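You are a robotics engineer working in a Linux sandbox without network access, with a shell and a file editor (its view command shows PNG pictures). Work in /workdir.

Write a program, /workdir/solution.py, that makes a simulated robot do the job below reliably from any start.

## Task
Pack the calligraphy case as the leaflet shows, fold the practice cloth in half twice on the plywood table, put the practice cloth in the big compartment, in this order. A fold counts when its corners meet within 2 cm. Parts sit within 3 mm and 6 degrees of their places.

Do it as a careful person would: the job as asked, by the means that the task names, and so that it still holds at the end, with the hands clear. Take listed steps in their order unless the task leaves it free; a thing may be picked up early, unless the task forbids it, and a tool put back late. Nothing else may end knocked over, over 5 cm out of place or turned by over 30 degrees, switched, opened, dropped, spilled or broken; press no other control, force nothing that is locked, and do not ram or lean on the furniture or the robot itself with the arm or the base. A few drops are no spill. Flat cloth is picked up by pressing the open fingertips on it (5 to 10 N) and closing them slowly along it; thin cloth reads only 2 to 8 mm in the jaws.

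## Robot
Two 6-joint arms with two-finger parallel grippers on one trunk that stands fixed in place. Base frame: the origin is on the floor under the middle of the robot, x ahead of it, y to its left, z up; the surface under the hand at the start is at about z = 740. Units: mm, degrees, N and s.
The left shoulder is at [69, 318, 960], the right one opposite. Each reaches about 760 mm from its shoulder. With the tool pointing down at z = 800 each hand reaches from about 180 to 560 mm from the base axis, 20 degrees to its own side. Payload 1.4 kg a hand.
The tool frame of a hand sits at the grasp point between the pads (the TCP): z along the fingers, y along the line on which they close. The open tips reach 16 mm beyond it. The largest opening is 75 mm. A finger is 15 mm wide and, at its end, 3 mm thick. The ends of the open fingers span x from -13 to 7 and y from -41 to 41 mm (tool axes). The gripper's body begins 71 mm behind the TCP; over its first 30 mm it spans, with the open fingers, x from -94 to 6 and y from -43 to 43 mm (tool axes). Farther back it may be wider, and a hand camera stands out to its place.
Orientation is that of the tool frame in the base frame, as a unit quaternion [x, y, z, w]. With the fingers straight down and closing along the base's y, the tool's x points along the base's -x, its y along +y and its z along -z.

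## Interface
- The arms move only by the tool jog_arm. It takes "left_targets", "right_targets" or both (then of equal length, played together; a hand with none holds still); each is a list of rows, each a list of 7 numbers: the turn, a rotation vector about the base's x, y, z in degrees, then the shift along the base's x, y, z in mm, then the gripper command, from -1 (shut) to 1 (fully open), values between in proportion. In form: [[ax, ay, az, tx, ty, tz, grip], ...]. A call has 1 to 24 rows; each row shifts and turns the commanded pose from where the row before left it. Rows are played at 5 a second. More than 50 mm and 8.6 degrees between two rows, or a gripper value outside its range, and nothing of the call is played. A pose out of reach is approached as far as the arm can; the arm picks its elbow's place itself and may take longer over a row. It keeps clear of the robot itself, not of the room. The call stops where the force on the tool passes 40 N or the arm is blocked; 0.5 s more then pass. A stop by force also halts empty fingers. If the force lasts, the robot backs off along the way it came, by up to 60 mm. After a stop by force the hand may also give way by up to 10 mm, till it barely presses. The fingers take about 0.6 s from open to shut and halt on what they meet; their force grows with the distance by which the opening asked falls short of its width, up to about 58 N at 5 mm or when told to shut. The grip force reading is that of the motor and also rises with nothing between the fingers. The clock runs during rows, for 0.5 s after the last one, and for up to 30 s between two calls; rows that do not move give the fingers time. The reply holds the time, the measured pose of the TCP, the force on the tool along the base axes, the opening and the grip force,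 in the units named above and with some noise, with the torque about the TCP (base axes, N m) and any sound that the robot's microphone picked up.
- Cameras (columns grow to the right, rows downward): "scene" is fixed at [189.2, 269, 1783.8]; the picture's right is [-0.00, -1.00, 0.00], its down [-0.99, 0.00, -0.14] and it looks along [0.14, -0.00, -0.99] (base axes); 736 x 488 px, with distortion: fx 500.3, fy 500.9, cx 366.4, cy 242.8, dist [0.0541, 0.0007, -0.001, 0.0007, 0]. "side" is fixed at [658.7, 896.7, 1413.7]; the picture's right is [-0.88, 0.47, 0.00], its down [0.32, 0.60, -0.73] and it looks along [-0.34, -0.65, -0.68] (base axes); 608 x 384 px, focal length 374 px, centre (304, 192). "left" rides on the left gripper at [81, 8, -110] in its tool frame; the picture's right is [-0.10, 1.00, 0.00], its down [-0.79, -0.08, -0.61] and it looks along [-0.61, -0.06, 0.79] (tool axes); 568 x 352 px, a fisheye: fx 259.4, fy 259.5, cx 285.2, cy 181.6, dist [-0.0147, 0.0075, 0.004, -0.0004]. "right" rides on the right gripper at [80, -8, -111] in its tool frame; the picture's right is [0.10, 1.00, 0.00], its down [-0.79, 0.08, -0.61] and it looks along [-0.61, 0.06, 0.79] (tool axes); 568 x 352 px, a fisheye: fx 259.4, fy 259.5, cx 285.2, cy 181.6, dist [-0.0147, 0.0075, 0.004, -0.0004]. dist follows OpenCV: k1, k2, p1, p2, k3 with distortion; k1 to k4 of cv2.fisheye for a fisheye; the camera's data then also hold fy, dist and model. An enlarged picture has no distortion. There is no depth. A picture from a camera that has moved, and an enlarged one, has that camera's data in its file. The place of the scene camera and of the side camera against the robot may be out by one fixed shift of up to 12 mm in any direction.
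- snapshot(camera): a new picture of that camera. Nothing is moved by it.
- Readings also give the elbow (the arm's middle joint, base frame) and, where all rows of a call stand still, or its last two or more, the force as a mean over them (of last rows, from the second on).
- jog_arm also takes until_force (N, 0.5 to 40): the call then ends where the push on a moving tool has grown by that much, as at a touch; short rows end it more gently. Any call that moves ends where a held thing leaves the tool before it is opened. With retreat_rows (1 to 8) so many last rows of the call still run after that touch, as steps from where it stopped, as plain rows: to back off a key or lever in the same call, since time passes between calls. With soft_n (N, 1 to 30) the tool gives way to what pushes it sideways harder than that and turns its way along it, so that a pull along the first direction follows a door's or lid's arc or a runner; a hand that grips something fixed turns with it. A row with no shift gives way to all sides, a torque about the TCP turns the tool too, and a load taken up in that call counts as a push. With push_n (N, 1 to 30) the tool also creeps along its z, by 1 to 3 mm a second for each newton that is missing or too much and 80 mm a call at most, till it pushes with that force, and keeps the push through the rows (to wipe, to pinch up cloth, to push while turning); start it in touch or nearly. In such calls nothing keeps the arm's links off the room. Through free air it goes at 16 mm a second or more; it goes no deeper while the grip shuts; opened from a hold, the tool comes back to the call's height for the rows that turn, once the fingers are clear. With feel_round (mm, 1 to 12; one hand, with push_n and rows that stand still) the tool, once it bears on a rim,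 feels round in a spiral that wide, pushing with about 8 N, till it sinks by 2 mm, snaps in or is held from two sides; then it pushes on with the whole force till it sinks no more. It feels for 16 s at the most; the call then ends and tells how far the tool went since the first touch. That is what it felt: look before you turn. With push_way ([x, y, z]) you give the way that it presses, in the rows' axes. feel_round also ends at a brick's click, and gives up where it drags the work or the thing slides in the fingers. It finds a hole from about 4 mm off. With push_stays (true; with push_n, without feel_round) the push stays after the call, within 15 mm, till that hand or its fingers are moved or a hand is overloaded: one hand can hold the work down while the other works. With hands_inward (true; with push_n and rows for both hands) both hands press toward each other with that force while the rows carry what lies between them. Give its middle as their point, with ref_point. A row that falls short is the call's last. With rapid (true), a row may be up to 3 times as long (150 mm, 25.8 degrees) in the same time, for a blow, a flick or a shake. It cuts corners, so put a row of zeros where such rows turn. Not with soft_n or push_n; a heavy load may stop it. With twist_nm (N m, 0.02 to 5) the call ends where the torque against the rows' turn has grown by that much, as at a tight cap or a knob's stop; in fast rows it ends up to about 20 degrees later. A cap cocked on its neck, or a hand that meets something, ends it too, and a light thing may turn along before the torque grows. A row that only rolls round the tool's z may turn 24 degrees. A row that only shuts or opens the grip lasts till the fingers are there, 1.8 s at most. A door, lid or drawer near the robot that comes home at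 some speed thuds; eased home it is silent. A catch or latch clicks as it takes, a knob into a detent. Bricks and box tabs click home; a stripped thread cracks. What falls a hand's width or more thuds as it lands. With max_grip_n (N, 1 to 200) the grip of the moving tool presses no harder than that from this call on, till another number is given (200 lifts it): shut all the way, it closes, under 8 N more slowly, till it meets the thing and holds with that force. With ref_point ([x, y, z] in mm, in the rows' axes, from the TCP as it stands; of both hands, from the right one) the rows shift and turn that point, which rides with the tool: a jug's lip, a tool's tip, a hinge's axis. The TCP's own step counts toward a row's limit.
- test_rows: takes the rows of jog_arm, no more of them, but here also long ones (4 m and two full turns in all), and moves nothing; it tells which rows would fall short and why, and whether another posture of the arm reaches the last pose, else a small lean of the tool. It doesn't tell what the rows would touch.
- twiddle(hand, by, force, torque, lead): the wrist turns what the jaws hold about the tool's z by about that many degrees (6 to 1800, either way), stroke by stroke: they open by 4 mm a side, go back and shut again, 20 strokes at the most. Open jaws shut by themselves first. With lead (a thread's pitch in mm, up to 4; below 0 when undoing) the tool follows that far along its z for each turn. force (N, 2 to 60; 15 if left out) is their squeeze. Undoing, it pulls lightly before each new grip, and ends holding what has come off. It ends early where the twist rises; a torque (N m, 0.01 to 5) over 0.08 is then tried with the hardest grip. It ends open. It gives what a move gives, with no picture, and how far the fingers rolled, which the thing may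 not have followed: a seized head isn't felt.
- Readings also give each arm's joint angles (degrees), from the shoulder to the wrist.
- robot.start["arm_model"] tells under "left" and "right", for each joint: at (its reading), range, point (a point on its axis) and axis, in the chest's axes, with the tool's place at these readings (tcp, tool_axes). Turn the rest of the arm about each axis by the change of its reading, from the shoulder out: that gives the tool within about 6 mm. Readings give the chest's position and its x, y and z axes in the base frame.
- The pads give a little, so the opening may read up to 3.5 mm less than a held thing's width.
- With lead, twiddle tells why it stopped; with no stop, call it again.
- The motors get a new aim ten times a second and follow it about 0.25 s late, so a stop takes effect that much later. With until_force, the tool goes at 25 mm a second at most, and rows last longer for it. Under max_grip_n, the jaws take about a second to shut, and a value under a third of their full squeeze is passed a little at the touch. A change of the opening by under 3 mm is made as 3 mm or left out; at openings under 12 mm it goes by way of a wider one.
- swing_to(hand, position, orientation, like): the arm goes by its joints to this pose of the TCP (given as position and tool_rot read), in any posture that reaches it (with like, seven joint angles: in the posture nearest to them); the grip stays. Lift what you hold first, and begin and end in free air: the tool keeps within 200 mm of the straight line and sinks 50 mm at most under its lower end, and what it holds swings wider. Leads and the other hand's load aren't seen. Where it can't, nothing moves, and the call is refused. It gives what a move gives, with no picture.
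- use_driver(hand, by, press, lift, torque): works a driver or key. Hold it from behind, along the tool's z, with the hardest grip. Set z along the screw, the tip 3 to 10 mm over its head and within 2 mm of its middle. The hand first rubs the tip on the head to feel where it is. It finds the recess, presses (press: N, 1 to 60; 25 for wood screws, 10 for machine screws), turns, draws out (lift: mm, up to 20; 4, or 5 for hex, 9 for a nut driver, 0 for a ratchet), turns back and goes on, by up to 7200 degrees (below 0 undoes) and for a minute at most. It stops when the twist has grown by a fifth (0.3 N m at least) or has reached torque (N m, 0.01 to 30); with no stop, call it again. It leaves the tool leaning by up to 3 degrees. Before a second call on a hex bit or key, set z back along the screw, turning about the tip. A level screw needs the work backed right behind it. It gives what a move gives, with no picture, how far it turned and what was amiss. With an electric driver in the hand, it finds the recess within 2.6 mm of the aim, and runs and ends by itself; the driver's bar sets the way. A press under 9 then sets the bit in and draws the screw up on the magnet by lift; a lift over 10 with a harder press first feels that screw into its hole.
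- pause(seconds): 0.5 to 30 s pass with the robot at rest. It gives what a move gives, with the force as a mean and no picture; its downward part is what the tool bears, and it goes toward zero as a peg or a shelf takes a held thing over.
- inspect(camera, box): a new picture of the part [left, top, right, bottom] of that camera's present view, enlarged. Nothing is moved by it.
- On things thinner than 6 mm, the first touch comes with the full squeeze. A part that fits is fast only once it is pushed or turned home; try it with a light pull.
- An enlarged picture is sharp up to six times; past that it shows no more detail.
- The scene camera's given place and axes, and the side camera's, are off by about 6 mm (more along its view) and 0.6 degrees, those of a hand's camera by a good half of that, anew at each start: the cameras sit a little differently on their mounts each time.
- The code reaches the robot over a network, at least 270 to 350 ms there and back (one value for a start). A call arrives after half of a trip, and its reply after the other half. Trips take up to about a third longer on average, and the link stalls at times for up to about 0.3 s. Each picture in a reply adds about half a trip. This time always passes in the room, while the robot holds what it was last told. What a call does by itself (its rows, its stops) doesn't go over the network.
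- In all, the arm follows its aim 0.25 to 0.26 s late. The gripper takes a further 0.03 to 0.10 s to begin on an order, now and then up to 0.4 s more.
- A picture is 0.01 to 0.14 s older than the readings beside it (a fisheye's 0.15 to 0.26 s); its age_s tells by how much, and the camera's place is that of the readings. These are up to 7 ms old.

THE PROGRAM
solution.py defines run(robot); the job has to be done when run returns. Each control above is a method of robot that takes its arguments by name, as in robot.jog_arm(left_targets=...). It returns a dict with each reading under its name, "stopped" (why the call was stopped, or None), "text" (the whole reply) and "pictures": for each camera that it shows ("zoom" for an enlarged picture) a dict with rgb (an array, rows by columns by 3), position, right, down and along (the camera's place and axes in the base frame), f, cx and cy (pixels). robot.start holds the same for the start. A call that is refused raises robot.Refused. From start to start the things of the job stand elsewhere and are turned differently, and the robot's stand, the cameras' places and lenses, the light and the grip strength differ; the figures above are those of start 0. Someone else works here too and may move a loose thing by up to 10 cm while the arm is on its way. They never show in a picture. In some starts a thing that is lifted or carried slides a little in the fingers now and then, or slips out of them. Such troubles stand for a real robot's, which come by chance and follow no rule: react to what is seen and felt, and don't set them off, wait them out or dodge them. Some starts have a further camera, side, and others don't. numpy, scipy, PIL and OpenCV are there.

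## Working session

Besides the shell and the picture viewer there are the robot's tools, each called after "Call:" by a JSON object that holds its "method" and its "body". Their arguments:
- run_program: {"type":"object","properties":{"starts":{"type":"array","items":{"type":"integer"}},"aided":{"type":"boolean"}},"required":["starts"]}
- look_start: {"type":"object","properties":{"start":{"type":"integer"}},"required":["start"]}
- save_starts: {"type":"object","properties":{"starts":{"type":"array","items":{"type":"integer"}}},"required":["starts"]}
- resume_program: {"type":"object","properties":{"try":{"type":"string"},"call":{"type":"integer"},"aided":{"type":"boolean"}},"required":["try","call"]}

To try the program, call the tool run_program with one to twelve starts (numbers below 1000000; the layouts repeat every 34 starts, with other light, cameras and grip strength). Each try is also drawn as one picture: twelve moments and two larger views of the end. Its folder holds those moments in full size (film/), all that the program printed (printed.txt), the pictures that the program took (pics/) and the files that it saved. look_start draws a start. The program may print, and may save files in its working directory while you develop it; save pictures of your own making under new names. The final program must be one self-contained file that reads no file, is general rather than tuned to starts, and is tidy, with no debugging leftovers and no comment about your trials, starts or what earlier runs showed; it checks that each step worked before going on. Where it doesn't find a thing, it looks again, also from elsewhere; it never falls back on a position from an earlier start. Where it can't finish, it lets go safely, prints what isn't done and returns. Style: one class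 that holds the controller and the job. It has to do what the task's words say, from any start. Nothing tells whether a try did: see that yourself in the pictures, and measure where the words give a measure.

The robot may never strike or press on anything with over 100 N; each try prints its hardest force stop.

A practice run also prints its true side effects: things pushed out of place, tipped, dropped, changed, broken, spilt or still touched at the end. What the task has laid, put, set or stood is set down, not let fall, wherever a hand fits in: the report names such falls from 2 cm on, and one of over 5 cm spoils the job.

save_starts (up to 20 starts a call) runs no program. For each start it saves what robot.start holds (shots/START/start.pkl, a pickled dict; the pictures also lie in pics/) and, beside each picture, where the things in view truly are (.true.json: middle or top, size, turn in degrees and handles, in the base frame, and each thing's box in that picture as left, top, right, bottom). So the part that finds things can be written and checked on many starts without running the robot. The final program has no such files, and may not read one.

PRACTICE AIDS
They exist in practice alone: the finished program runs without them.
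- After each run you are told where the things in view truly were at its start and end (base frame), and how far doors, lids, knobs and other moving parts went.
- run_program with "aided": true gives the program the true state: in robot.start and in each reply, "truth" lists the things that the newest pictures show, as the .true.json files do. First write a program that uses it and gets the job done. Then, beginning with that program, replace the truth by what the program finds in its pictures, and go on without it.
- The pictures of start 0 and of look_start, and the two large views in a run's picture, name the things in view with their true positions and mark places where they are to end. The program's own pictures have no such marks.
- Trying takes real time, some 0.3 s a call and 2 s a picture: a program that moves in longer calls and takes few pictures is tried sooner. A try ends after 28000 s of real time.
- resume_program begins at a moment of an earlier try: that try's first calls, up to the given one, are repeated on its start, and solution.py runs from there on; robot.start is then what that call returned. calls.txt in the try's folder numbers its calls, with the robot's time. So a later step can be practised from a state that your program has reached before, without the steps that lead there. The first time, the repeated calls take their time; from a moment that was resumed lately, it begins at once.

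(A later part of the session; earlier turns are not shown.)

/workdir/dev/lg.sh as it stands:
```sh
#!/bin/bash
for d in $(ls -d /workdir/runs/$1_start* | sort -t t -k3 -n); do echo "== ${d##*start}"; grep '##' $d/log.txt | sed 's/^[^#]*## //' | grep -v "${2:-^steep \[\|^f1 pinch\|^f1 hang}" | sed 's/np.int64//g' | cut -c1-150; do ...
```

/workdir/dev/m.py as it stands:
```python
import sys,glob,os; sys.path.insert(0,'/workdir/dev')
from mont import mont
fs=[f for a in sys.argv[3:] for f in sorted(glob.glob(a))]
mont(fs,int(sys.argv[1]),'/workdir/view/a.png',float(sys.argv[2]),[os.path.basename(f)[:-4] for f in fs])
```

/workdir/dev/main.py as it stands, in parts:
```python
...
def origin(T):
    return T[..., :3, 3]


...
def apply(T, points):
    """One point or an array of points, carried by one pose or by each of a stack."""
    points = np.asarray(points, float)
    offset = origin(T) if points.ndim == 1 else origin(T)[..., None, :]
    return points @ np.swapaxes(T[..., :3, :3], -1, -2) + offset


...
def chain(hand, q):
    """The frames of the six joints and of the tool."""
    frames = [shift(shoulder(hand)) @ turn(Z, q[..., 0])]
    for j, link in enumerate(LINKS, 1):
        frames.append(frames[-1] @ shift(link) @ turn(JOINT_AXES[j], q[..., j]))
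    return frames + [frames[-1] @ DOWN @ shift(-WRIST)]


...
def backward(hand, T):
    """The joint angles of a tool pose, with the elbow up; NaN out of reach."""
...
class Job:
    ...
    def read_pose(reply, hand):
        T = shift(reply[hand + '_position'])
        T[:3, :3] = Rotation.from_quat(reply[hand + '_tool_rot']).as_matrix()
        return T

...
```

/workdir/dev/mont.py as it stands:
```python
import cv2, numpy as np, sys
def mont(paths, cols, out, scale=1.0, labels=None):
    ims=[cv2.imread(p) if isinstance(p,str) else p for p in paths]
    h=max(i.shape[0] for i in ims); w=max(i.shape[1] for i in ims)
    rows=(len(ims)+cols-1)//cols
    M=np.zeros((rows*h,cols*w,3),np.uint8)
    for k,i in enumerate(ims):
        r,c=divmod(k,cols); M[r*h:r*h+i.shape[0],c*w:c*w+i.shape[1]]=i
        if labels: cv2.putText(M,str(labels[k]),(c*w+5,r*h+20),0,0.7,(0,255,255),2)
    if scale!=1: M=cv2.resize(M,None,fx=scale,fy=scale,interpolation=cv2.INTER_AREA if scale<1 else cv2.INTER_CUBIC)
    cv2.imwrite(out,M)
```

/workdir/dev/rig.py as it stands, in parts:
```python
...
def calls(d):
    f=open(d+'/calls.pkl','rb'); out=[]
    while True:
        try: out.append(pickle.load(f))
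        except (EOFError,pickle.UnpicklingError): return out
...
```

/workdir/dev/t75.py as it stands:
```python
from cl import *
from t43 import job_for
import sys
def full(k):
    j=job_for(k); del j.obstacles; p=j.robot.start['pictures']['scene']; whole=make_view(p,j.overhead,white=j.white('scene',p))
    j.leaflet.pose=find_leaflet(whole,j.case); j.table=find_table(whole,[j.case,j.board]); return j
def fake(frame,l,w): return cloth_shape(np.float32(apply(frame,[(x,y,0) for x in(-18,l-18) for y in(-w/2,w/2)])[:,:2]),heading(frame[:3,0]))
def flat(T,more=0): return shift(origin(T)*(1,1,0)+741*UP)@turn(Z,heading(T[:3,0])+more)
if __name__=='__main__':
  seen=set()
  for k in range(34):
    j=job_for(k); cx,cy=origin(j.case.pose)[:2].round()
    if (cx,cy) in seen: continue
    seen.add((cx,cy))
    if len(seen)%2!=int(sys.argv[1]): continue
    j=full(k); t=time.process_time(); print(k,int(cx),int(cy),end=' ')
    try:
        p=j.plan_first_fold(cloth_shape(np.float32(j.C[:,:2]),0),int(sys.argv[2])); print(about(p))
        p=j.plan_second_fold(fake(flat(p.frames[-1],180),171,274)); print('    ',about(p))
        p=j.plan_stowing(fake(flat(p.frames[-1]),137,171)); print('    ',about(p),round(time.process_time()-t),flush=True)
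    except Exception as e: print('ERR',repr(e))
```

Call:
{"method": "run_program", "body": {"starts": [3,37,71,105,139,173,207,241], "aided": true}}

```text
start 3: the program ran to its end; ended at 187 s after 101 calls; force stops 1, the hardest at 40 N; side effects: none; picture: runs/043_start3/film.png
truly, at the start (base frame, mm): beige writing brush middle [413.0, 528.0, 764.0], turned -90.0 degrees; brass paperweight middle [498.0, 610.0, 749.0], turned -85.0 degrees; brown writing brush middle [413.0, 488.0, 764.0], turned -90.0 degrees; brass paperweight middle [529.0, 567.0, 758.0], turned -81.0 degrees; ink stone middle [238.0, 375.0, 758.0], turned -5.0 degrees; black ink bottle middle [486.0, 443.0, 782.0], turned -90.0 degrees; stone seal middle [558.0, 520.0, 777.0], turned 13.0 degrees; seal paste pot middle [512.0, 383.0, 760.0], turned 121.0 degrees; ink stone cover middle [408.0, 405.0, 757.0], turned -90.0 degrees; paste pot cover middle [548.0, 467.0, 763.0], turned -90.0 degrees; practice cloth middle [414.0, 170.0, 741.0], its own corners [[240.0, 314.0, 741.0], [237.0, 40.0, 741.0], [580.0, 32.0, 741.0], [583.0, 305.0, 741.0]], 100% lying open; plywood table top [598.0, 155.0, 740.0], turned 90.0 degrees; big compartment top [398.0, -95.0, 744.0], turned -90.0 degrees; calligraphy case middle [398.0, -190.0, 753.0], turned -90.0 degrees; calligraphy parts board middle [413.0, 475.0, 750.0], turned -90.0 degrees
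truly, at the end (base frame, mm): beige writing brush middle [413.0, 528.0, 764.0], turned -90.0 degrees; brass paperweight middle [498.0, 610.0, 749.0], turned -85.0 degrees; brown writing brush middle [413.0, 488.0, 764.0], turned -90.0 degrees; brass paperweight middle [529.0, 567.0, 758.0], turned -81.0 degrees; ink stone middle [238.0, 375.0, 758.0], turned -5.0 degrees; black ink bottle middle [486.0, 443.0, 782.0], turned -90.0 degrees; stone seal middle [558.0, 520.0, 777.0], turned 13.0 degrees; seal paste pot middle [512.0, 383.0, 760.0], turned 121.0 degrees; ink stone cover middle [408.0, 405.0, 757.0], turned -90.0 degrees; paste pot cover middle [548.0, 467.0, 763.0], turned -90.0 degrees; practice cloth middle [408.0, 157.0, 742.0], its own corners [[496.0, 297.0, 741.0], [484.0, 23.0, 741.0], [481.0, 17.0, 743.0], [492.0, 290.0, 743.0]], 53% lying open; plywood table top [598.0, 155.0, 740.0], turned 90.0 degrees; big compartment top [398.0, -95.0, 744.0], turned -90.0 degrees; letter rail middle [371.0, -602.0, 759.0], turned -90.0 degrees; blue letter tile middle [438.0, -539.0, 780.0], turned -90.0 degrees; orange letter tile middle [438.0, -581.0, 780.0], turned -90.0 degrees
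FAILED RuntimeError('no solo')

start 37: the program ran to its end; ended at 237 s after 128 calls; force stops 1, the hardest at 40 N; side effects: none; picture: runs/043_start37/film.png
truly, at the start (base frame, mm): beige writing brush middle [413.0, 528.0, 764.0], turned -90.0 degrees; brass paperweight middle [498.0, 610.0, 749.0], turned -85.0 degrees; brown writing brush middle [413.0, 488.0, 764.0], turned -90.0 degrees; brass paperweight middle [529.0, 567.0, 758.0], turned -81.0 degrees; ink stone middle [238.0, 375.0, 758.0], turned -5.0 degrees; black ink bottle middle [486.0, 443.0, 782.0], turned -90.0 degrees; stone seal middle [558.0, 520.0, 777.0], turned 13.0 degrees; seal paste pot middle [512.0, 383.0, 760.0], turned 121.0 degrees; ink stone cover middle [408.0, 405.0, 757.0], turned -90.0 degrees; paste pot cover middle [548.0, 467.0, 763.0], turned -90.0 degrees; practice cloth middle [414.0, 170.0, 741.0], its own corners [[240.0, 314.0, 741.0], [237.0, 40.0, 741.0], [580.0, 32.0, 741.0], [583.0, 305.0, 741.0]], 100% lying open; plywood table top [598.0, 155.0, 740.0], turned 90.0 degrees; big compartment top [398.0, -95.0, 744.0], turned -90.0 degrees; calligraphy parts board middle [413.0, 475.0, 750.0], turned -90.0 degrees; calligraphy case middle [398.0, -190.0, 753.0], turned -90.0 degrees
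truly, at the end (base frame, mm): beige writing brush middle [413.0, 528.0, 764.0], turned -90.0 degrees; brass paperweight middle [498.0, 610.0, 749.0], turned -85.0 degrees; brown writing brush middle [413.0, 488.0, 764.0], turned -90.0 degrees; brass paperweight middle [529.0, 567.0, 758.0], turned -81.0 degrees; ink stone middle [238.0, 375.0, 758.0], turned -5.0 degrees; black ink bottle middle [486.0, 443.0, 782.0], turned -90.0 degrees; stone seal middle [558.0, 520.0, 777.0], turned 13.0 degrees; seal paste pot middle [512.0, 383.0, 760.0], turned 121.0 degrees; ink stone cover middle [408.0, 405.0, 757.0], turned -90.0 degrees; paste pot cover middle [548.0, 467.0, 763.0], turned -90.0 degrees; practice cloth middle [391.0, -105.0, 751.0], its own corners [[471.0, -25.0, 745.0], [477.0, -73.0, 750.0], [483.0, -76.0, 747.0], [463.0, -24.0, 746.0]], 27% lying open; plywood table top [598.0, 155.0, 740.0], turned 90.0 degrees; big compartment top [398.0, -95.0, 744.0], turned -90.0 degrees; letter rail middle [371.0, -602.0, 759.0], turned -90.0 degrees; blue letter tile middle [438.0, -539.0, 780.0], turned -90.0 degrees; orange letter tile middle [438.0, -581.0, 780.0], turned -90.0 degrees

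start 71: the program ran to its end; ended at 134 s after 74 calls; force stops 0; side effects: none; picture: runs/043_start71/film.png
truly, at the start (base frame, mm): beige writing brush middle [413.0, 528.0, 764.0], turned -90.0 degrees; brass paperweight middle [498.0, 610.0, 749.0], turned -85.0 degrees; brown writing brush middle [413.0, 488.0, 764.0], turned -90.0 degrees; brass paperweight middle [529.0, 567.0, 758.0], turned -81.0 degrees; ink stone middle [238.0, 375.0, 758.0], turned -5.0 degrees; black ink bottle middle [486.0, 443.0, 782.0], turned -90.0 degrees; stone seal middle [558.0, 520.0, 777.0], turned 13.0 degrees; seal paste pot middle [512.0, 383.0, 760.0], turned 121.0 degrees; ink stone cover middle [408.0, 405.0, 757.0], turned -90.0 degrees; paste pot cover middle [548.0, 467.0, 763.0], turned -90.0 degrees; practice cloth middle [414.0, 169.0, 741.0], its own corners [[240.0, 314.0, 741.0], [237.0, 40.0, 741.0], [580.0, 32.0, 741.0], [583.0, 305.0, 741.0]], 100% lying open; plywood table top [598.0, 155.0, 740.0], turned 90.0 degrees; big compartment top [398.0, -95.0, 744.0], turned -90.0 degrees; calligraphy parts board middle [413.0, 475.0, 750.0], turned -90.0 degrees; calligraphy case middle [398.0, -190.0, 753.0], turned -90.0 degrees
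truly, at the end (base frame, mm): beige writing brush middle [413.0, 528.0, 764.0], turned -90.0 degrees; brass paperweight middle [498.0, 610.0, 749.0], turned -85.0 degrees; brown writing brush middle [413.0, 488.0, 764.0], turned -90.0 degrees; brass paperweight middle [529.0, 567.0, 758.0], turned -81.0 degrees; ink stone middle [238.0, 375.0, 758.0], turned -5.0 degrees; black ink bottle middle [486.0, 443.0, 782.0], turned -90.0 degrees; stone seal middle [558.0, 520.0, 777.0], turned 13.0 degrees; seal paste pot middle [512.0, 383.0, 760.0], turned 121.0 degrees; ink stone cover middle [408.0, 405.0, 757.0], turned -90.0 degrees; paste pot cover middle [548.0, 467.0, 763.0], turned -90.0 degrees; practice cloth middle [412.0, 155.0, 742.0], its own corners [[499.0, 294.0, 741.0], [488.0, 21.0, 741.0], [488.0, 17.0, 743.0], [499.0, 289.0, 743.0]], 52% lying open; plywood table top [598.0, 155.0, 740.0], turned 90.0 degrees; big compartment top [398.0, -95.0, 744.0], turned -90.0 degrees; letter rail middle [371.0, -602.0, 759.0], turned -90.0 degrees; blue letter tile middle [438.0, -539.0, 780.0], turned -90.0 degrees; orange letter tile middle [438.0, -581.0, 780.0], turned -90.0 degrees
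FAILED RuntimeError('no solo')

start 105: the program ran to its end; ended at 203 s after 112 calls; force stops 1, the hardest at 40 N; side effects: none; picture: runs/043_start105/film.png
truly, at the start (base frame, mm): beige writing brush middle [413.0, 528.0, 764.0], turned -90.0 degrees; brass paperweight middle [498.0, 610.0, 749.0], turned -85.0 degrees; brown writing brush middle [413.0, 488.0, 764.0], turned -90.0 degrees; brass paperweight middle [529.0, 567.0, 758.0], turned -81.0 degrees; ink stone middle [238.0, 375.0, 758.0], turned -5.0 degrees; black ink bottle middle [486.0, 443.0, 782.0], turned -90.0 degrees; stone seal middle [558.0, 520.0, 777.0], turned 13.0 degrees; seal paste pot middle [512.0, 383.0, 760.0], turned 121.0 degrees; ink stone cover middle [408.0, 405.0, 757.0], turned -90.0 degrees; paste pot cover middle [548.0, 467.0, 763.0], turned -90.0 degrees; practice cloth middle [414.0, 169.0, 741.0], its own corners [[240.0, 314.0, 741.0], [237.0, 40.0, 741.0], [580.0, 32.0, 741.0], [583.0, 305.0, 741.0]], 100% lying open; plywood table top [598.0, 155.0, 740.0], turned 90.0 degrees; big compartment top [398.0, -95.0, 744.0], turned -90.0 degrees; calligraphy parts board middle [413.0, 475.0, 750.0], turned -90.0 degrees; calligraphy case middle [398.0, -190.0, 753.0], turned -90.0 degrees
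truly, at the end (base frame, mm): beige writing brush middle [413.0, 528.0, 764.0], turned -90.0 degrees; brass paperweight middle [498.0, 610.0, 749.0], turned -85.0 degrees; brown writing brush middle [413.0, 488.0, 764.0], turned -90.0 degrees; brass paperweight middle [529.0, 567.0, 758.0], turned -81.0 degrees; ink stone middle [238.0, 375.0, 758.0], turned -5.0 degrees; black ink bottle middle [486.0, 443.0, 782.0], turned -90.0 degrees; stone seal middle [558.0, 520.0, 777.0], turned 13.0 degrees; seal paste pot middle [512.0, 383.0, 760.0], turned 121.0 degrees; ink stone cover middle [408.0, 405.0, 757.0], turned -90.0 degrees; paste pot cover middle [548.0, 467.0, 763.0], turned -90.0 degrees; practice cloth middle [398.0, 160.0, 742.0], its own corners [[480.0, 302.0, 741.0], [480.0, 28.0, 741.0], [483.0, 27.0, 743.0], [474.0, 300.0, 743.0]], 53% lying open; plywood table top [598.0, 155.0, 740.0], turned 90.0 degrees; big compartment top [398.0, -95.0, 744.0], turned -90.0 degrees; letter rail middle [371.0, -602.0, 759.0], turned -90.0 degrees; blue letter tile middle [438.0, -539.0, 780.0], turned -90.0 degrees; orange letter tile middle [438.0, -581.0, 780.0], turned -90.0 degrees
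FAILED RuntimeError('no solo')

start 139: the program ran to its end; ended at 244 s after 132 calls; force stops 1, the hardest at 40 N; side effects: none; picture: runs/043_start139/film.png
truly, at the start (base frame, mm): beige writing brush middle [413.0, 528.0, 764.0], turned -90.0 degrees; brass paperweight middle [498.0, 610.0, 749.0], turned -85.0 degrees; brown writing brush middle [413.0, 488.0, 764.0], turned -90.0 degrees; brass paperweight middle [529.0, 567.0, 758.0], turned -81.0 degrees; ink stone middle [238.0, 375.0, 758.0], turned -5.0 degrees; black ink bottle middle [486.0, 443.0, 782.0], turned -90.0 degrees; stone seal middle [558.0, 520.0, 777.0], turned 13.0 degrees; seal paste pot middle [512.0, 383.0, 760.0], turned 121.0 degrees; ink stone cover middle [408.0, 405.0, 757.0], turned -90.0 degrees; paste pot cover middle [548.0, 467.0, 763.0], turned -90.0 degrees; practice cloth middle [414.0, 169.0, 741.0], its own corners [[240.0, 314.0, 741.0], [237.0, 40.0, 741.0], [580.0, 32.0, 741.0], [583.0, 305.0, 741.0]], 100% lying open; plywood table top [598.0, 155.0, 740.0], turned 90.0 degrees; big compartment top [398.0, -95.0, 744.0], turned -90.0 degrees; calligraphy parts board middle [413.0, 475.0, 750.0], turned -90.0 degrees; calligraphy case middle [398.0, -190.0, 753.0], turned -90.0 degrees
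truly, at the end (base frame, mm): beige writing brush middle [413.0, 528.0, 764.0], turned -90.0 degrees; brass paperweight middle [498.0, 610.0, 749.0], turned -85.0 degrees; brown writing brush middle [413.0, 488.0, 764.0], turned -90.0 degrees; brass paperweight middle [529.0, 567.0, 758.0], turned -81.0 degrees; ink stone middle [238.0, 375.0, 758.0], turned -5.0 degrees; black ink bottle middle [486.0, 443.0, 782.0], turned -90.0 degrees; stone seal middle [558.0, 520.0, 777.0], turned 13.0 degrees; seal paste pot middle [512.0, 383.0, 760.0], turned 121.0 degrees; ink stone cover middle [408.0, 405.0, 757.0], turned -90.0 degrees; paste pot cover middle [548.0, 467.0, 763.0], turned -90.0 degrees; practice cloth middle [385.0, -92.0, 751.0], its own corners [[464.0, -11.0, 745.0], [477.0, -64.0, 747.0], [479.0, -73.0, 747.0], [457.0, -15.0, 747.0]], 28% lying open; plywood table top [598.0, 155.0, 740.0], turned 90.0 degrees; big compartment top [398.0, -95.0, 744.0], turned -90.0 degrees; letter rail middle [371.0, -602.0, 759.0], turned -90.0 degrees; blue letter tile middle [438.0, -539.0, 780.0], turned -90.0 degrees; orange letter tile middle [438.0, -581.0, 780.0], turned -90.0 degrees

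start 173: the program ran to its end; ended at 194 s after 100 calls; force stops 0; side effects: cal cloth is still touched; picture: runs/043_start173/film.png
truly, at the start (base frame, mm): beige writing brush middle [413.0, 528.0, 764.0], turned -90.0 degrees; brass paperweight middle [498.0, 610.0, 749.0], turned -85.0 degrees; brown writing brush middle [413.0, 488.0, 764.0], turned -90.0 degrees; brass paperweight middle [529.0, 567.0, 758.0], turned -81.0 degrees; ink stone middle [238.0, 375.0, 758.0], turned -5.0 degrees; black ink bottle middle [486.0, 443.0, 782.0], turned -90.0 degrees; stone seal middle [558.0, 520.0, 777.0], turned 13.0 degrees; seal paste pot middle [512.0, 383.0, 760.0], turned 121.0 degrees; ink stone cover middle [408.0, 405.0, 757.0], turned -90.0 degrees; paste pot cover middle [548.0, 467.0, 763.0], turned -90.0 degrees; practice cloth middle [414.0, 169.0, 741.0], its own corners [[240.0, 314.0, 741.0], [237.0, 40.0, 741.0], [580.0, 32.0, 741.0], [583.0, 305.0, 741.0]], 100% lying open; plywood table top [598.0, 155.0, 740.0], turned 90.0 degrees; big compartment top [398.0, -95.0, 744.0], turned -90.0 degrees; calligraphy case middle [398.0, -190.0, 753.0], turned -90.0 degrees; calligraphy parts board middle [413.0, 475.0, 750.0], turned -90.0 degrees
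truly, at the end (base frame, mm): beige writing brush middle [413.0, 528.0, 764.0], turned -90.0 degrees; brass paperweight middle [498.0, 610.0, 749.0], turned -85.0 degrees; brown writing brush middle [413.0, 488.0, 764.0], turned -90.0 degrees; brass paperweight middle [529.0, 567.0, 758.0], turned -81.0 degrees; ink stone middle [238.0, 375.0, 758.0], turned -5.0 degrees; black ink bottle middle [486.0, 443.0, 782.0], turned -90.0 degrees; stone seal middle [558.0, 520.0, 777.0], turned 13.0 degrees; seal paste pot middle [512.0, 383.0, 760.0], turned 121.0 degrees; ink stone cover middle [408.0, 405.0, 757.0], turned -90.0 degrees; paste pot cover middle [548.0, 467.0, 763.0], turned -90.0 degrees; practice cloth middle [389.0, 103.0, 749.0], its own corners [[480.0, 71.0, 758.0], [460.0, 49.0, 741.0], [457.0, 49.0, 748.0], [467.0, 68.0, 750.0]], 24% lying open; plywood table top [598.0, 155.0, 740.0], turned 90.0 degrees; big compartment top [398.0, -95.0, 744.0], turned -90.0 degrees; calligraphy case middle [398.0, -190.0, 753.0], turned -90.0 degrees; calligraphy parts board middle [413.0, 475.0, 750.0], turned -90.0 degrees; calligraphy leaflet middle [735.0, 166.0, 873.0], turned -84.0 degrees
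FAILED RuntimeError("a pose is out of the right arm's reach")

start 207: the program ran to its end; ended at 213 s after 109 calls; force stops 0; side effects: none; picture: runs/043_start207/film.png
truly, at the start (base frame, mm): beige writing brush middle [413.0, 528.0, 764.0], turned -90.0 degrees; brass paperweight middle [498.0, 610.0, 749.0], turned -85.0 degrees; brown writing brush middle [413.0, 488.0, 764.0], turned -90.0 degrees; brass paperweight middle [529.0, 567.0, 758.0], turned -81.0 degrees; ink stone middle [238.0, 375.0, 758.0], turned -5.0 degrees; black ink bottle middle [486.0, 443.0, 782.0], turned -90.0 degrees; stone seal middle [558.0, 520.0, 777.0], turned 13.0 degrees; seal paste pot middle [512.0, 383.0, 760.0], turned 121.0 degrees; ink stone cover middle [408.0, 405.0, 757.0], turned -90.0 degrees; paste pot cover middle [548.0, 467.0, 763.0], turned -90.0 degrees; practice cloth middle [414.0, 169.0, 741.0], its own corners [[240.0, 314.0, 741.0], [237.0, 40.0, 741.0], [580.0, 32.0, 741.0], [583.0, 305.0, 741.0]], 100% lying open; plywood table top [598.0, 155.0, 740.0], turned 90.0 degrees; big compartment top [398.0, -95.0, 744.0], turned -90.0 degrees; calligraphy parts board middle [413.0, 475.0, 750.0], turned -90.0 degrees; calligraphy case middle [398.0, -190.0, 753.0], turned -90.0 degrees
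truly, at the end (base frame, mm): beige writing brush middle [413.0, 528.0, 764.0], turned -90.0 degrees; brass paperweight middle [498.0, 610.0, 749.0], turned -85.0 degrees; brown writing brush middle [413.0, 488.0, 764.0], turned -90.0 degrees; brass paperweight middle [529.0, 567.0, 758.0], turned -81.0 degrees; ink stone middle [238.0, 375.0, 758.0], turned -5.0 degrees; black ink bottle middle [486.0, 443.0, 782.0], turned -90.0 degrees; stone seal middle [558.0, 520.0, 777.0], turned 13.0 degrees; seal paste pot middle [512.0, 383.0, 760.0], turned 121.0 degrees; ink stone cover middle [408.0, 405.0, 757.0], turned -90.0 degrees; paste pot cover middle [548.0, 467.0, 763.0], turned -90.0 degrees; practice cloth middle [390.0, -66.0, 757.0], its own corners [[476.0, -158.0, 745.0], [465.0, 9.0, 741.0], [466.0, -128.0, 745.0], [463.0, -143.0, 745.0]], 31% lying open; plywood table top [598.0, 155.0, 740.0], turned 90.0 degrees; big compartment top [398.0, -95.0, 744.0], turned -90.0 degrees; letter rail middle [371.0, -602.0, 759.0], turned -90.0 degrees; blue letter tile middle [438.0, -539.0, 780.0], turned -90.0 degrees; orange letter tile middle [438.0, -581.0, 780.0], turned -90.0 degrees

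start 241: the program ran to its end; ended at 191 s after 103 calls; force stops 0; side effects: cal cloth is still touched; picture: runs/043_start241/film.png
truly, at the start (base frame, mm): beige writing brush middle [413.0, 528.0, 764.0], turned -90.0 degrees; brass paperweight middle [498.0, 610.0, 749.0], turned -85.0 degrees; brown writing brush middle [413.0, 488.0, 764.0], turned -90.0 degrees; brass paperweight middle [529.0, 567.0, 758.0], turned -81.0 degrees; ink stone middle [238.0, 375.0, 758.0], turned -5.0 degrees; black ink bottle middle [486.0, 443.0, 782.0], turned -90.0 degrees; stone seal middle [558.0, 520.0, 777.0], turned 13.0 degrees; seal paste pot middle [512.0, 383.0, 760.0], turned 121.0 degrees; ink stone cover middle [408.0, 405.0, 757.0], turned -90.0 degrees; paste pot cover middle [548.0, 467.0, 763.0], turned -90.0 degrees; practice cloth middle [414.0, 169.0, 741.0], its own corners [[240.0, 314.0, 741.0], [237.0, 40.0, 741.0], [580.0, 32.0, 741.0], [583.0, 305.0, 741.0]], 100% lying open; plywood table top [598.0, 155.0, 740.0], turned 90.0 degrees; big compartment top [398.0, -95.0, 744.0], turned -90.0 degrees; calligraphy parts board middle [413.0, 475.0, 750.0], turned -90.0 degrees; calligraphy case middle [398.0, -190.0, 753.0], turned -90.0 degrees
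truly, at the end (base frame, mm): beige writing brush middle [413.0, 528.0, 764.0], turned -90.0 degrees; brass paperweight middle [498.0, 610.0, 749.0], turned -85.0 degrees; brown writing brush middle [413.0, 488.0, 764.0], turned -90.0 degrees; brass paperweight middle [529.0, 567.0, 758.0], turned -81.0 degrees; ink stone middle [238.0, 375.0, 758.0], turned -5.0 degrees; black ink bottle middle [486.0, 443.0, 782.0], turned -90.0 degrees; stone seal middle [558.0, 520.0, 777.0], turned 13.0 degrees; seal paste pot middle [512.0, 383.0, 760.0], turned 121.0 degrees; ink stone cover middle [408.0, 405.0, 757.0], turned -90.0 degrees; paste pot cover middle [548.0, 467.0, 763.0], turned -90.0 degrees; practice cloth middle [398.0, 111.0, 749.0], its own corners [[476.0, 74.0, 765.0], [472.0, 58.0, 741.0], [471.0, 55.0, 743.0], [468.0, 67.0, 755.0]], 24% lying open; plywood table top [598.0, 155.0, 740.0], turned 90.0 degrees; big compartment top [398.0, -95.0, 744.0], turned -90.0 degrees; calligraphy parts board middle [413.0, 475.0, 750.0], turned -90.0 degrees; calligraphy leaflet middle [735.0, 166.0, 873.0], turned -84.0 degrees; calligraphy case middle [398.0, -190.0, 753.0], turned -90.0 degrees
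FAILED RuntimeError("a pose is out of the right arm's reach")
```

```bash
cd /workdir; dev/lg.sh 043; grep -h STOP runs/043_*/log.txt runs/042_start{37,207,241}/log.txt | grep -v "held thing" | cut -c1-220; python dev/m.py 6 0.42 'runs/043_start37/x*f1done.png' 'runs/043_start37/x*u[bos]*.png' 'runs/043_start37/x*flipped.png' 'runs/043_start37/x*_s*.png' 'runs/043_start139/x*flipped.png' 'runs/043_start139/x*_s[md]*.png' 'runs/043_start207/x*flipped.png' 'runs/043_start207/x*_s*.png'
```

```text
== 3
  row x-2.0g23(0.26) x1.0g26(0.11) [2.2, 2.1]
  hang [160,155,146,147] [[-22,5],[-9,6]] laid [[3,7],[3,6]]
  free [[3,7],[3,6]]
  spine [-86,-86] ends [-139,132]
  angles [25,0] [-5,-20]
  gap 0.0 flipped [[4,7],[-13,-273],[-10,-267]] spread 280
roll tow',H,side,'size',c_(c.size),p.spin,c_(p.angles[0]),c_(p.angles[-1]))
== 37
  row x-2.0g22(0.31) x2.5g22(0.18) [2.2, 2.1]
  hang [159,161,154,145] [[-30,3],[-1,3]] laid [[3,4],[-1,4]]
  free [[3,5],[-2,4]]
  spine [-87,-88] ends [-142,131]
  angles [25,0] [-5,-20]
  gap 1.5 flipped [[7,2],[21,-57],[23,-68]] spread 72
roll tow 70 0 size [183,143] -90 [0,0] [0,0]
  gap 3.3 [[7,0],[16,-56],[12,-57]] spread 59 | [[7,0],[18,-55],[13,-56]] spread 58
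  down [[8,0],[19,-52],[12,-50]] spread 55 free [[8,-1],[20,-52],[14,-49]] spread 56
== 71
  row x-2.0g22(0.33) x1.5g23(0.17) [2.6, 2.3]
  hang [156,157,151,143] [[-19,2],[-13,2]] laid [[0,5],[0,4]]
  free [[0,5],[0,4]]
  spine [-87,-87] ends [-140,131]
  angles',c_(p.angles[0]),c_(p.angles[-1])); j.deep('left',p.poses[0],S[:3,0],32,'u')
== 105
  row x-2.0g23(0.20) x2.0g22(0.17) [2.8, 2.4]
  hang [160,159,154,148] [[-23,3],[-23,2]] laid [[6,2],[-3,2]]
  free [[6,2],[-3,2]]
  spine [-86,-88] ends [-141,131]
  angles [30,0] [-5,-20]
  gap 0.0 flipped [[6,2],[11,-273],[8,-272]] spread 275
roll tow',H,side,'size',c_(c.size),p.spin,c_(p.angles[0]),c_(p.angles[-1]))
== 139
  row x-1.5g22(0.25) x2.5g21(0.17) [2.3, 2.3]
  hang [161,162,156,146] [[-23,3],[0,3]] laid [[5,2],[-1,2]]
  free [[5,2],[-2,2]]
  spine [-88,-87] ends [-140,131]
  angles [25,0] [-5,-20]
  gap 1.9 flipped [[6,1],[21,-65],[22,-79]] spread 82
roll tow 90 0 size [184,148] -90 [0,0] [0,0]
  gap 3.0 [[6,3],[24,-59],[18,-54]] spread 66 | [[6,3],[24,-59],[17,-51]] spread 66
  down [[7,4],[23,-58],[20,-49]] spread 64 free [[7,4],[23,-58],[21,-49]] spread 64
== 173
  row x-1.5g22(0.26) x3.0g22(0.17) [2.7, 2.1]
  hang [161,157,151,152] [[-19,6],[-7,5]] laid [[4,3],[-1,4]]
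  flipped [[12,-2],[9,1],[7,4]] spread 12
edge tow 50 50 size [180,136] -90 [0,0] [5,0]
== 207
  row x-2.0g22(0.30) x2.5g24(0.14) [2.6, 1.9]
  hang [159,160,157,145] [[-24,0],[-26,-1]] laid [[2,4],[-1,3]]
  flipped [[11,-1],[7,7],[6,10]] spread 13
edge tow 50 85 size [179,139] -90 [0,0] [0,0]
  gap 3.7 [[23,7],[9,8],[30,34]] spread 74 | [[18,-5],[12,26],[39,80]] spread 108
  down [[10,-11],[5,15],[7,152]] spread 167 free [[13,-15],[3,15],[4,152]] spread 167
== 241
  row x-1.0g21(0.37) x4.0g22(0.17) [2.2, 1.9]
  hang [159,157,148,146] [[-22,5],[-25,5]] laid [[1,4],[-1,4]]
  flipped [[12,-1],[10,2],[9,6]] spread 12
edge tow 70 65 size [180,139] -90 [0,0] [5,0]
[ 96   163] STOP jog_arm time_s: 162.7 | left_position: [304.3, 35.9, 769.5] | left_tool_rot: [0.722, 0.522, 0.09, 0.445] | left_contact_force: [0.3, 0.2, 0.1] | left_ft_torque: [0.08, 0.12, -0.06] | left_finger_gap: 32.
[ 96   163] move left STOPPED to [329.9  58.1 763.6] err [-21.7  -6.4   3.9] [-1.3 -0.2 -2.1] lead [ 0.  0.  0. -0. -0.  0.] gap 32.5
[ 90   153] STOP jog_arm time_s: 153.3 | left_position: [312.4, 36.6, 769.5] | left_tool_rot: [0.728, 0.529, 0.114, 0.422] | left_contact_force: [0.7, -1.1, 0.7] | left_ft_torque: [0.05, 0.09, -0.08] | left_finger_gap: 3
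[ 90   153] move left STOPPED to [328.3  62.8 763.7] err [-18.4  -6.8   4.4] [-1.  -0.2 -1.8] lead [ 0. -0.  0.  0. -0.  0.] gap 32.3
[100   188] STOP jog_arm time_s: 187.5 | left_position: [238.9, 514.6, 1003.5] | left_tool_rot: [-0.403, 0.915, 0.012, 0.024] | left_contact_force: [1.0, 0.5, -1.0] | left_ft_torque: [0.06, 0.02, -0.03] | left_finger_gap
[101   189] STOP jog_arm time_s: 189.0 | left_position: [238.9, 514.6, 1003.6] | left_tool_rot: [-0.403, 0.915, 0.012, 0.024] | left_contact_force: [1.4, 1.1, -3.3] | left_ft_torque: [0.09, 0.02, -0.04] | left_finger_gap
[ 85   148] STOP jog_arm time_s: 147.9 | left_position: [312.2, 42.2, 769.3] | left_tool_rot: [0.725, 0.536, 0.121, 0.415] | left_contact_force: [-2.6, 0.6, 3.0] | left_ft_torque: [0.1, 0.18, -0.01] | left_finger_gap: 32
[ 85   148] move left STOPPED to [330.7  54.9 763.7] err [-25.6  -3.3   4.9] [-0.1 -0.2 -1.8] lead [ 0. -0.  0.  0. -0. -0.] gap 32.2
[ 86   151] STOP jog_arm time_s: 151.1 | left_position: [305.3, 38.7, 769.3] | left_tool_rot: [0.721, 0.538, 0.117, 0.421] | left_contact_force: [-0.1, 0.2, 2.5] | left_ft_torque: [0.05, 0.14, -0.01] | left_finger_gap: 3
[ 86   151] move left STOPPED to [328.9  61.7 763.7] err [-20.9  -5.9   4.3] [-1.2 -0.  -2. ] lead [ 0. -0.  0.  0. -0. -0.] gap 31.9
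[125   262] STOP jog_arm time_s: 262.5 | left_position: [328.4, 144.5, 800.0] | left_tool_rot: [-0.129, 0.912, -0.384, -0.068] | left_contact_force: [0.0, -0.4, -5.2] | left_ft_torque: [-0.1, -0.11, -0.09] | left_finger_
[125   262] move right STOPPED to [293.1  83.8 770.5] err [-19.3 -31.3  55.5] [-0.2  0.2  0.1] lead [-0.  0.  0.  0.  0.  0.] gap 40.0
[126   264] STOP jog_arm time_s: 264.1 | left_position: [328.6, 144.4, 800.1] | left_tool_rot: [-0.129, 0.912, -0.384, -0.068] | left_contact_force: [-0.8, 0.7, -3.0] | left_ft_torque: [-0.12, -0.14, -0.08] | left_finger
[126   264] move right STOPPED to [297.1  83.8 766.5] err [-18.4 -20.2  52.5] [ 0.4 -0.1  0.7] lead [ 0.  0. -0.  0.  0.  0.] gap 40.0
[132   274] STOP jog_arm time_s: 273.7 | left_position: [324.7, 144.5, 774.5] | left_tool_rot: [-0.12, 0.913, -0.384, -0.067] | left_contact_force: [-0.5, -0.2, 1.7] | left_ft_torque: [-0.12, 0.0, 0.02] | left_finger_gap
[132   274] move right STOPPED to [326.1  47.8 755.8] err [10.9 11.9 10.8] [ 2.8 -0.8  0.8] lead [ 0.  0.  0. -0.  0. -0.] gap 2.5
[156   342] STOP jog_arm time_s: 341.5 | left_position: [341.5, 180.7, 763.5] | left_tool_rot: [0.022, 0.905, -0.424, 0.013] | left_contact_force: [-1.2, -1.3, 0.0] | left_ft_torque: [0.0, 0.02, 0.02] | left_finger_gap: 
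[156   342] move left STOPPED to [347.  185.8 763. ] err [0.3 8.5 2.2] [ 0.4 -0.2  0.3] lead [ 0.  0.  0. -0.  0.  0.] gap 32.2
[162   358] STOP jog_arm time_s: 358.3 | left_position: [342.7, 174.0, 798.5] | left_tool_rot: [-0.129, 0.913, -0.38, -0.073] | left_contact_force: [0.3, 0.0, -2.5] | left_ft_torque: [-0.05, -0.07, 0.01] | left_finger_ga
[162   358] move right STOPPED to [314.6 118.8 766.1] err [-2.3  0.8  5.9] [ 0.  -0.2  0.1] lead [ 0. -0.  0.  0.  0.  0.] gap 40.2
[164   360] STOP jog_arm time_s: 360.4 | left_position: [342.9, 174.0, 798.6] | left_tool_rot: [-0.129, 0.913, -0.38, -0.073] | left_contact_force: [-0.3, 0.7, -3.2] | left_ft_torque: [-0.03, -0.08, -0.01] | left_finger_
[164   360] move right STOPPED to [354.6 118.8 766.1] err [-32.1   9.1   4. ] [-0.7  0.5  1.6] lead [ 0. -0.  0.  0.  0.  0.] gap 40.2
[166   362] STOP jog_arm time_s: 361.9 | left_position: [343.0, 173.9, 798.7] | left_tool_rot: [-0.128, 0.913, -0.38, -0.073] | left_contact_force: [0.9, 1.1, -3.8] | left_ft_torque: [-0.07, -0.08, -0.03] | left_finger_g
[166   362] move right STOPPED to [352.6  91.8 766.1] err [-26.   37.5   2.4] [-0.1  0.4  1.5] lead [ 0.  0. -0.  0.  0.  0.] gap 40.0
[166   362] move left STOPPED to [348.5 185.2 777.2] err [ 1.5  1.7 24.1] [-0.  -0.1 -0.3] lead [-0.  0. -0.  0.  0.  0.] gap 0.0
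[168   364] STOP jog_arm time_s: 364.0 | left_position: [343.1, 174.0, 798.8] | left_tool_rot: [-0.128, 0.913, -0.38, -0.073] | left_contact_force: [0.3, -0.5, -2.7] | left_ft_torque: [-0.1, -0.08, -0.02] | left_finger_g
[168   364] move right STOPPED to [343.6  91.8 755.4] err [-5.5 34.6 10.6] [1.1 0.2 0.2] lead [ 0.  0. -0.  0.  0.  0.] gap 2.1
[169   365] STOP jog_arm time_s: 365.0 | left_position: [344.9, 174.0, 808.3] | left_tool_rot: [-0.126, 0.914, -0.38, -0.067] | left_contact_force: [-1.0, 1.1, -3.9] | left_ft_torque: [-0.04, -0.08, -0.01] | left_finger_
[169   365] move left STOPPED to [348.5 185.2 777.2] err [ 3.3  1.8 33.8] [ 0.1 -0.8 -0.2] lead [ 0. -0.  0. -0.  0.  0.] gap 0.0
[169   365] move right STOPPED to [336.7  91.8 777.3] err [  1.5  34.6 -11.1] [ 1.1 -4.8  0.2] lead [ 0. -0.  0.  0. -0.  0.] gap 2.1
[124   250] STOP jog_arm time_s: 249.8 | left_position: [351.4, 143.7, 763.1] | left_tool_rot: [0.047, 0.906, -0.421, 0.004] | left_contact_force: [0.2, -1.4, -0.5] | left_ft_torque: [0.0, -0.02, 0.04] | left_finger_gap:
[124   250] move left STOPPED to [344.8 160.5 763. ] err [3.9 4.2 1.1] [ 0.5 -0.7  0.3] lead [ 0. -0. -0.  0. -0.  0.] gap 31.4
[157   330] STOP jog_arm time_s: 330.1 | left_position: [336.0, 173.3, 763.0] | left_tool_rot: [-0.184, 0.888, -0.412, 0.087] | left_contact_force: [-0.7, -1.6, 0.4] | left_ft_torque: [0.03, 0.03, 0.05] | left_finger_gap
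[157   330] move left STOPPED to [339.  170.3 763. ] err [-6.7 21.   3. ] [-0.5  2.1  1.8] lead [ 0. -0.  0. -0.  0.  0.] gap 31.8
[ 71   105] STOP jog_arm time_s: 105.0 | left_position: [411.2, 285.1, 757.7] | left_tool_rot: [-0.681, 0.727, -0.059, -0.065] | left_contact_force: [0.2, 0.7, 1.4] | left_ft_torque: [0.13, -0.02, -0.01] | left_finger_ga
[217   420] STOP jog_arm time_s: 419.7 | left_position: [330.8, 147.8, 764.0] | left_tool_rot: [0.027, 0.906, -0.422, 0.001] | left_contact_force: [1.3, -1.5, 0.7] | left_ft_torque: [0.05, 0.03, 0.0] | left_finger_gap: 3
[217   420] move left STOPPED to [322.8 129.9 763. ] err [ 2.4 12.6  3.1] [0.3 0.3 1.3] lead [ 0. -0.  0. -0. -0.  0.] gap 32.6
[251   501] STOP jog_arm time_s: 500.7 | left_position: [407.2, 190.4, 763.9] | left_tool_rot: [0.141, 0.896, -0.417, -0.057] | left_contact_force: [-3.6, -0.6, 0.5] | left_ft_torque: [0.01, -0.02, 0.05] | left_finger_ga
[251   501] move left STOPPED to [397.6 166.2 763. ] err [ 3.4 20.2  2.3] [0.7 0.6 1.7] lead [ 0. -0.  0.  0. -0.  0.] gap 31.8
```

View /workdir/view/a.png

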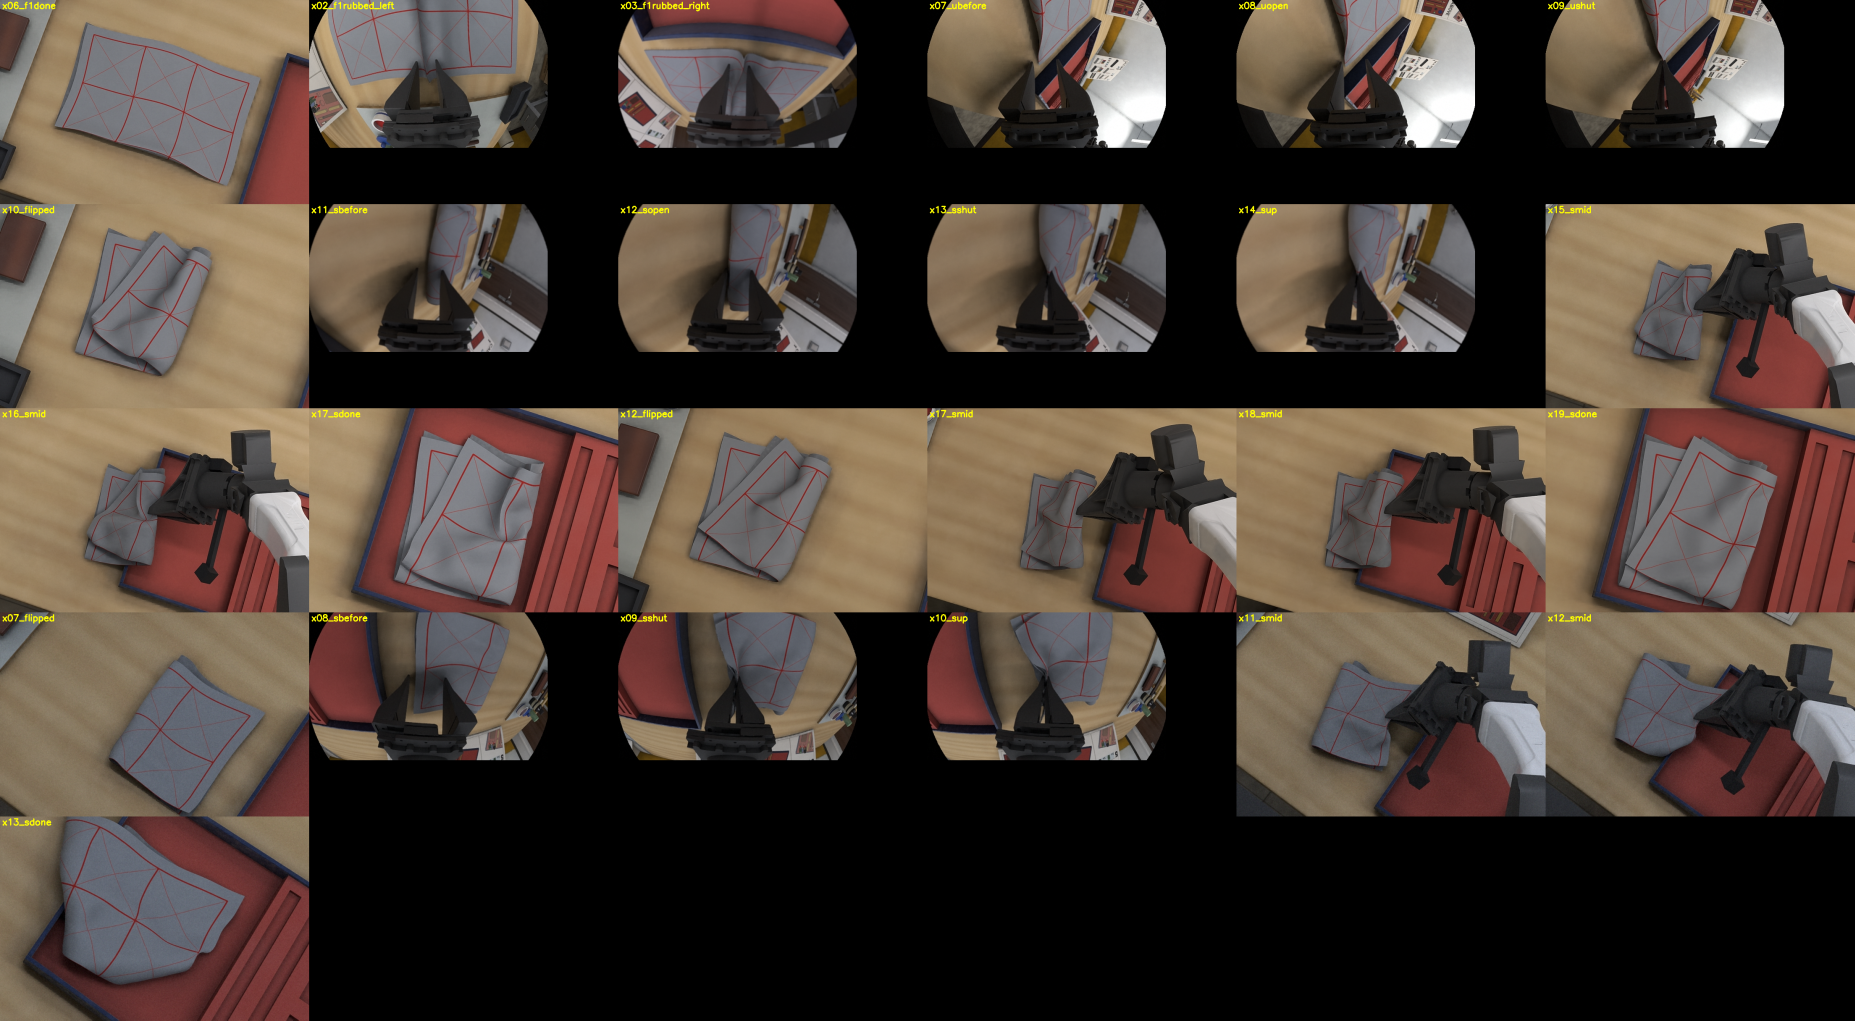

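```bash
cd /workdir
cat > dev/t88.py <<'EOF'
from lab21 import *
from t75 import full
j=full(3)
C=calls('/workdir/runs/043_start37')
for i,(n,kw,r) in enumerate(C):
    if isinstance(r,dict) and r.get('stopped') and 'held' not in r['stopped']: print(i,r['stopped'],r['left_joint angles']); T=Job.read_pose(r,'left'); q=backward('left',T); print(q); print([origin(F).round() for F in chain('left',q)]); print(apply(T,[(81,8,-110),(93,8,-110),(-94,0,-71),(0,0,0)]).round())
EOF
cd dev; python t88.py; cd ..; python dev/m.py 4 0.6 'runs/043_start37/film/*' ; ls runs/043_start37/film
```

```text
86 stopped in row 3 (left hand): the force on the tool passed its limit at 40 N (the readings are from after the stop); the commanded pose is now the measured one [60.5, 32.6, 0.0, 153.4, -55.5, 107.8, -54.2]
[ -60.45   32.55   63.4  -145.5    17.66  -54.3 ]
[array([ 60., 300., 960.]), array([ 70., 283., 960.]), array([ 140.,  159., 1183.]), array([157., 129., 933.]), array([185.,  80., 885.]), array([185.,  80., 885.]), array([305.,  39., 769.])]
[[274. 162. 820.]
 [279. 172. 817.]
 [224.  -9. 840.]
 [305.  39. 769.]]
00_0s.png
01_17s.png
02_41s.png
03_60s.png
04_78s.png
05_98s.png
06_118s.png
07_134s.png
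08_162s.png
09_190s.png
10_218s.png
11_237s.png
```

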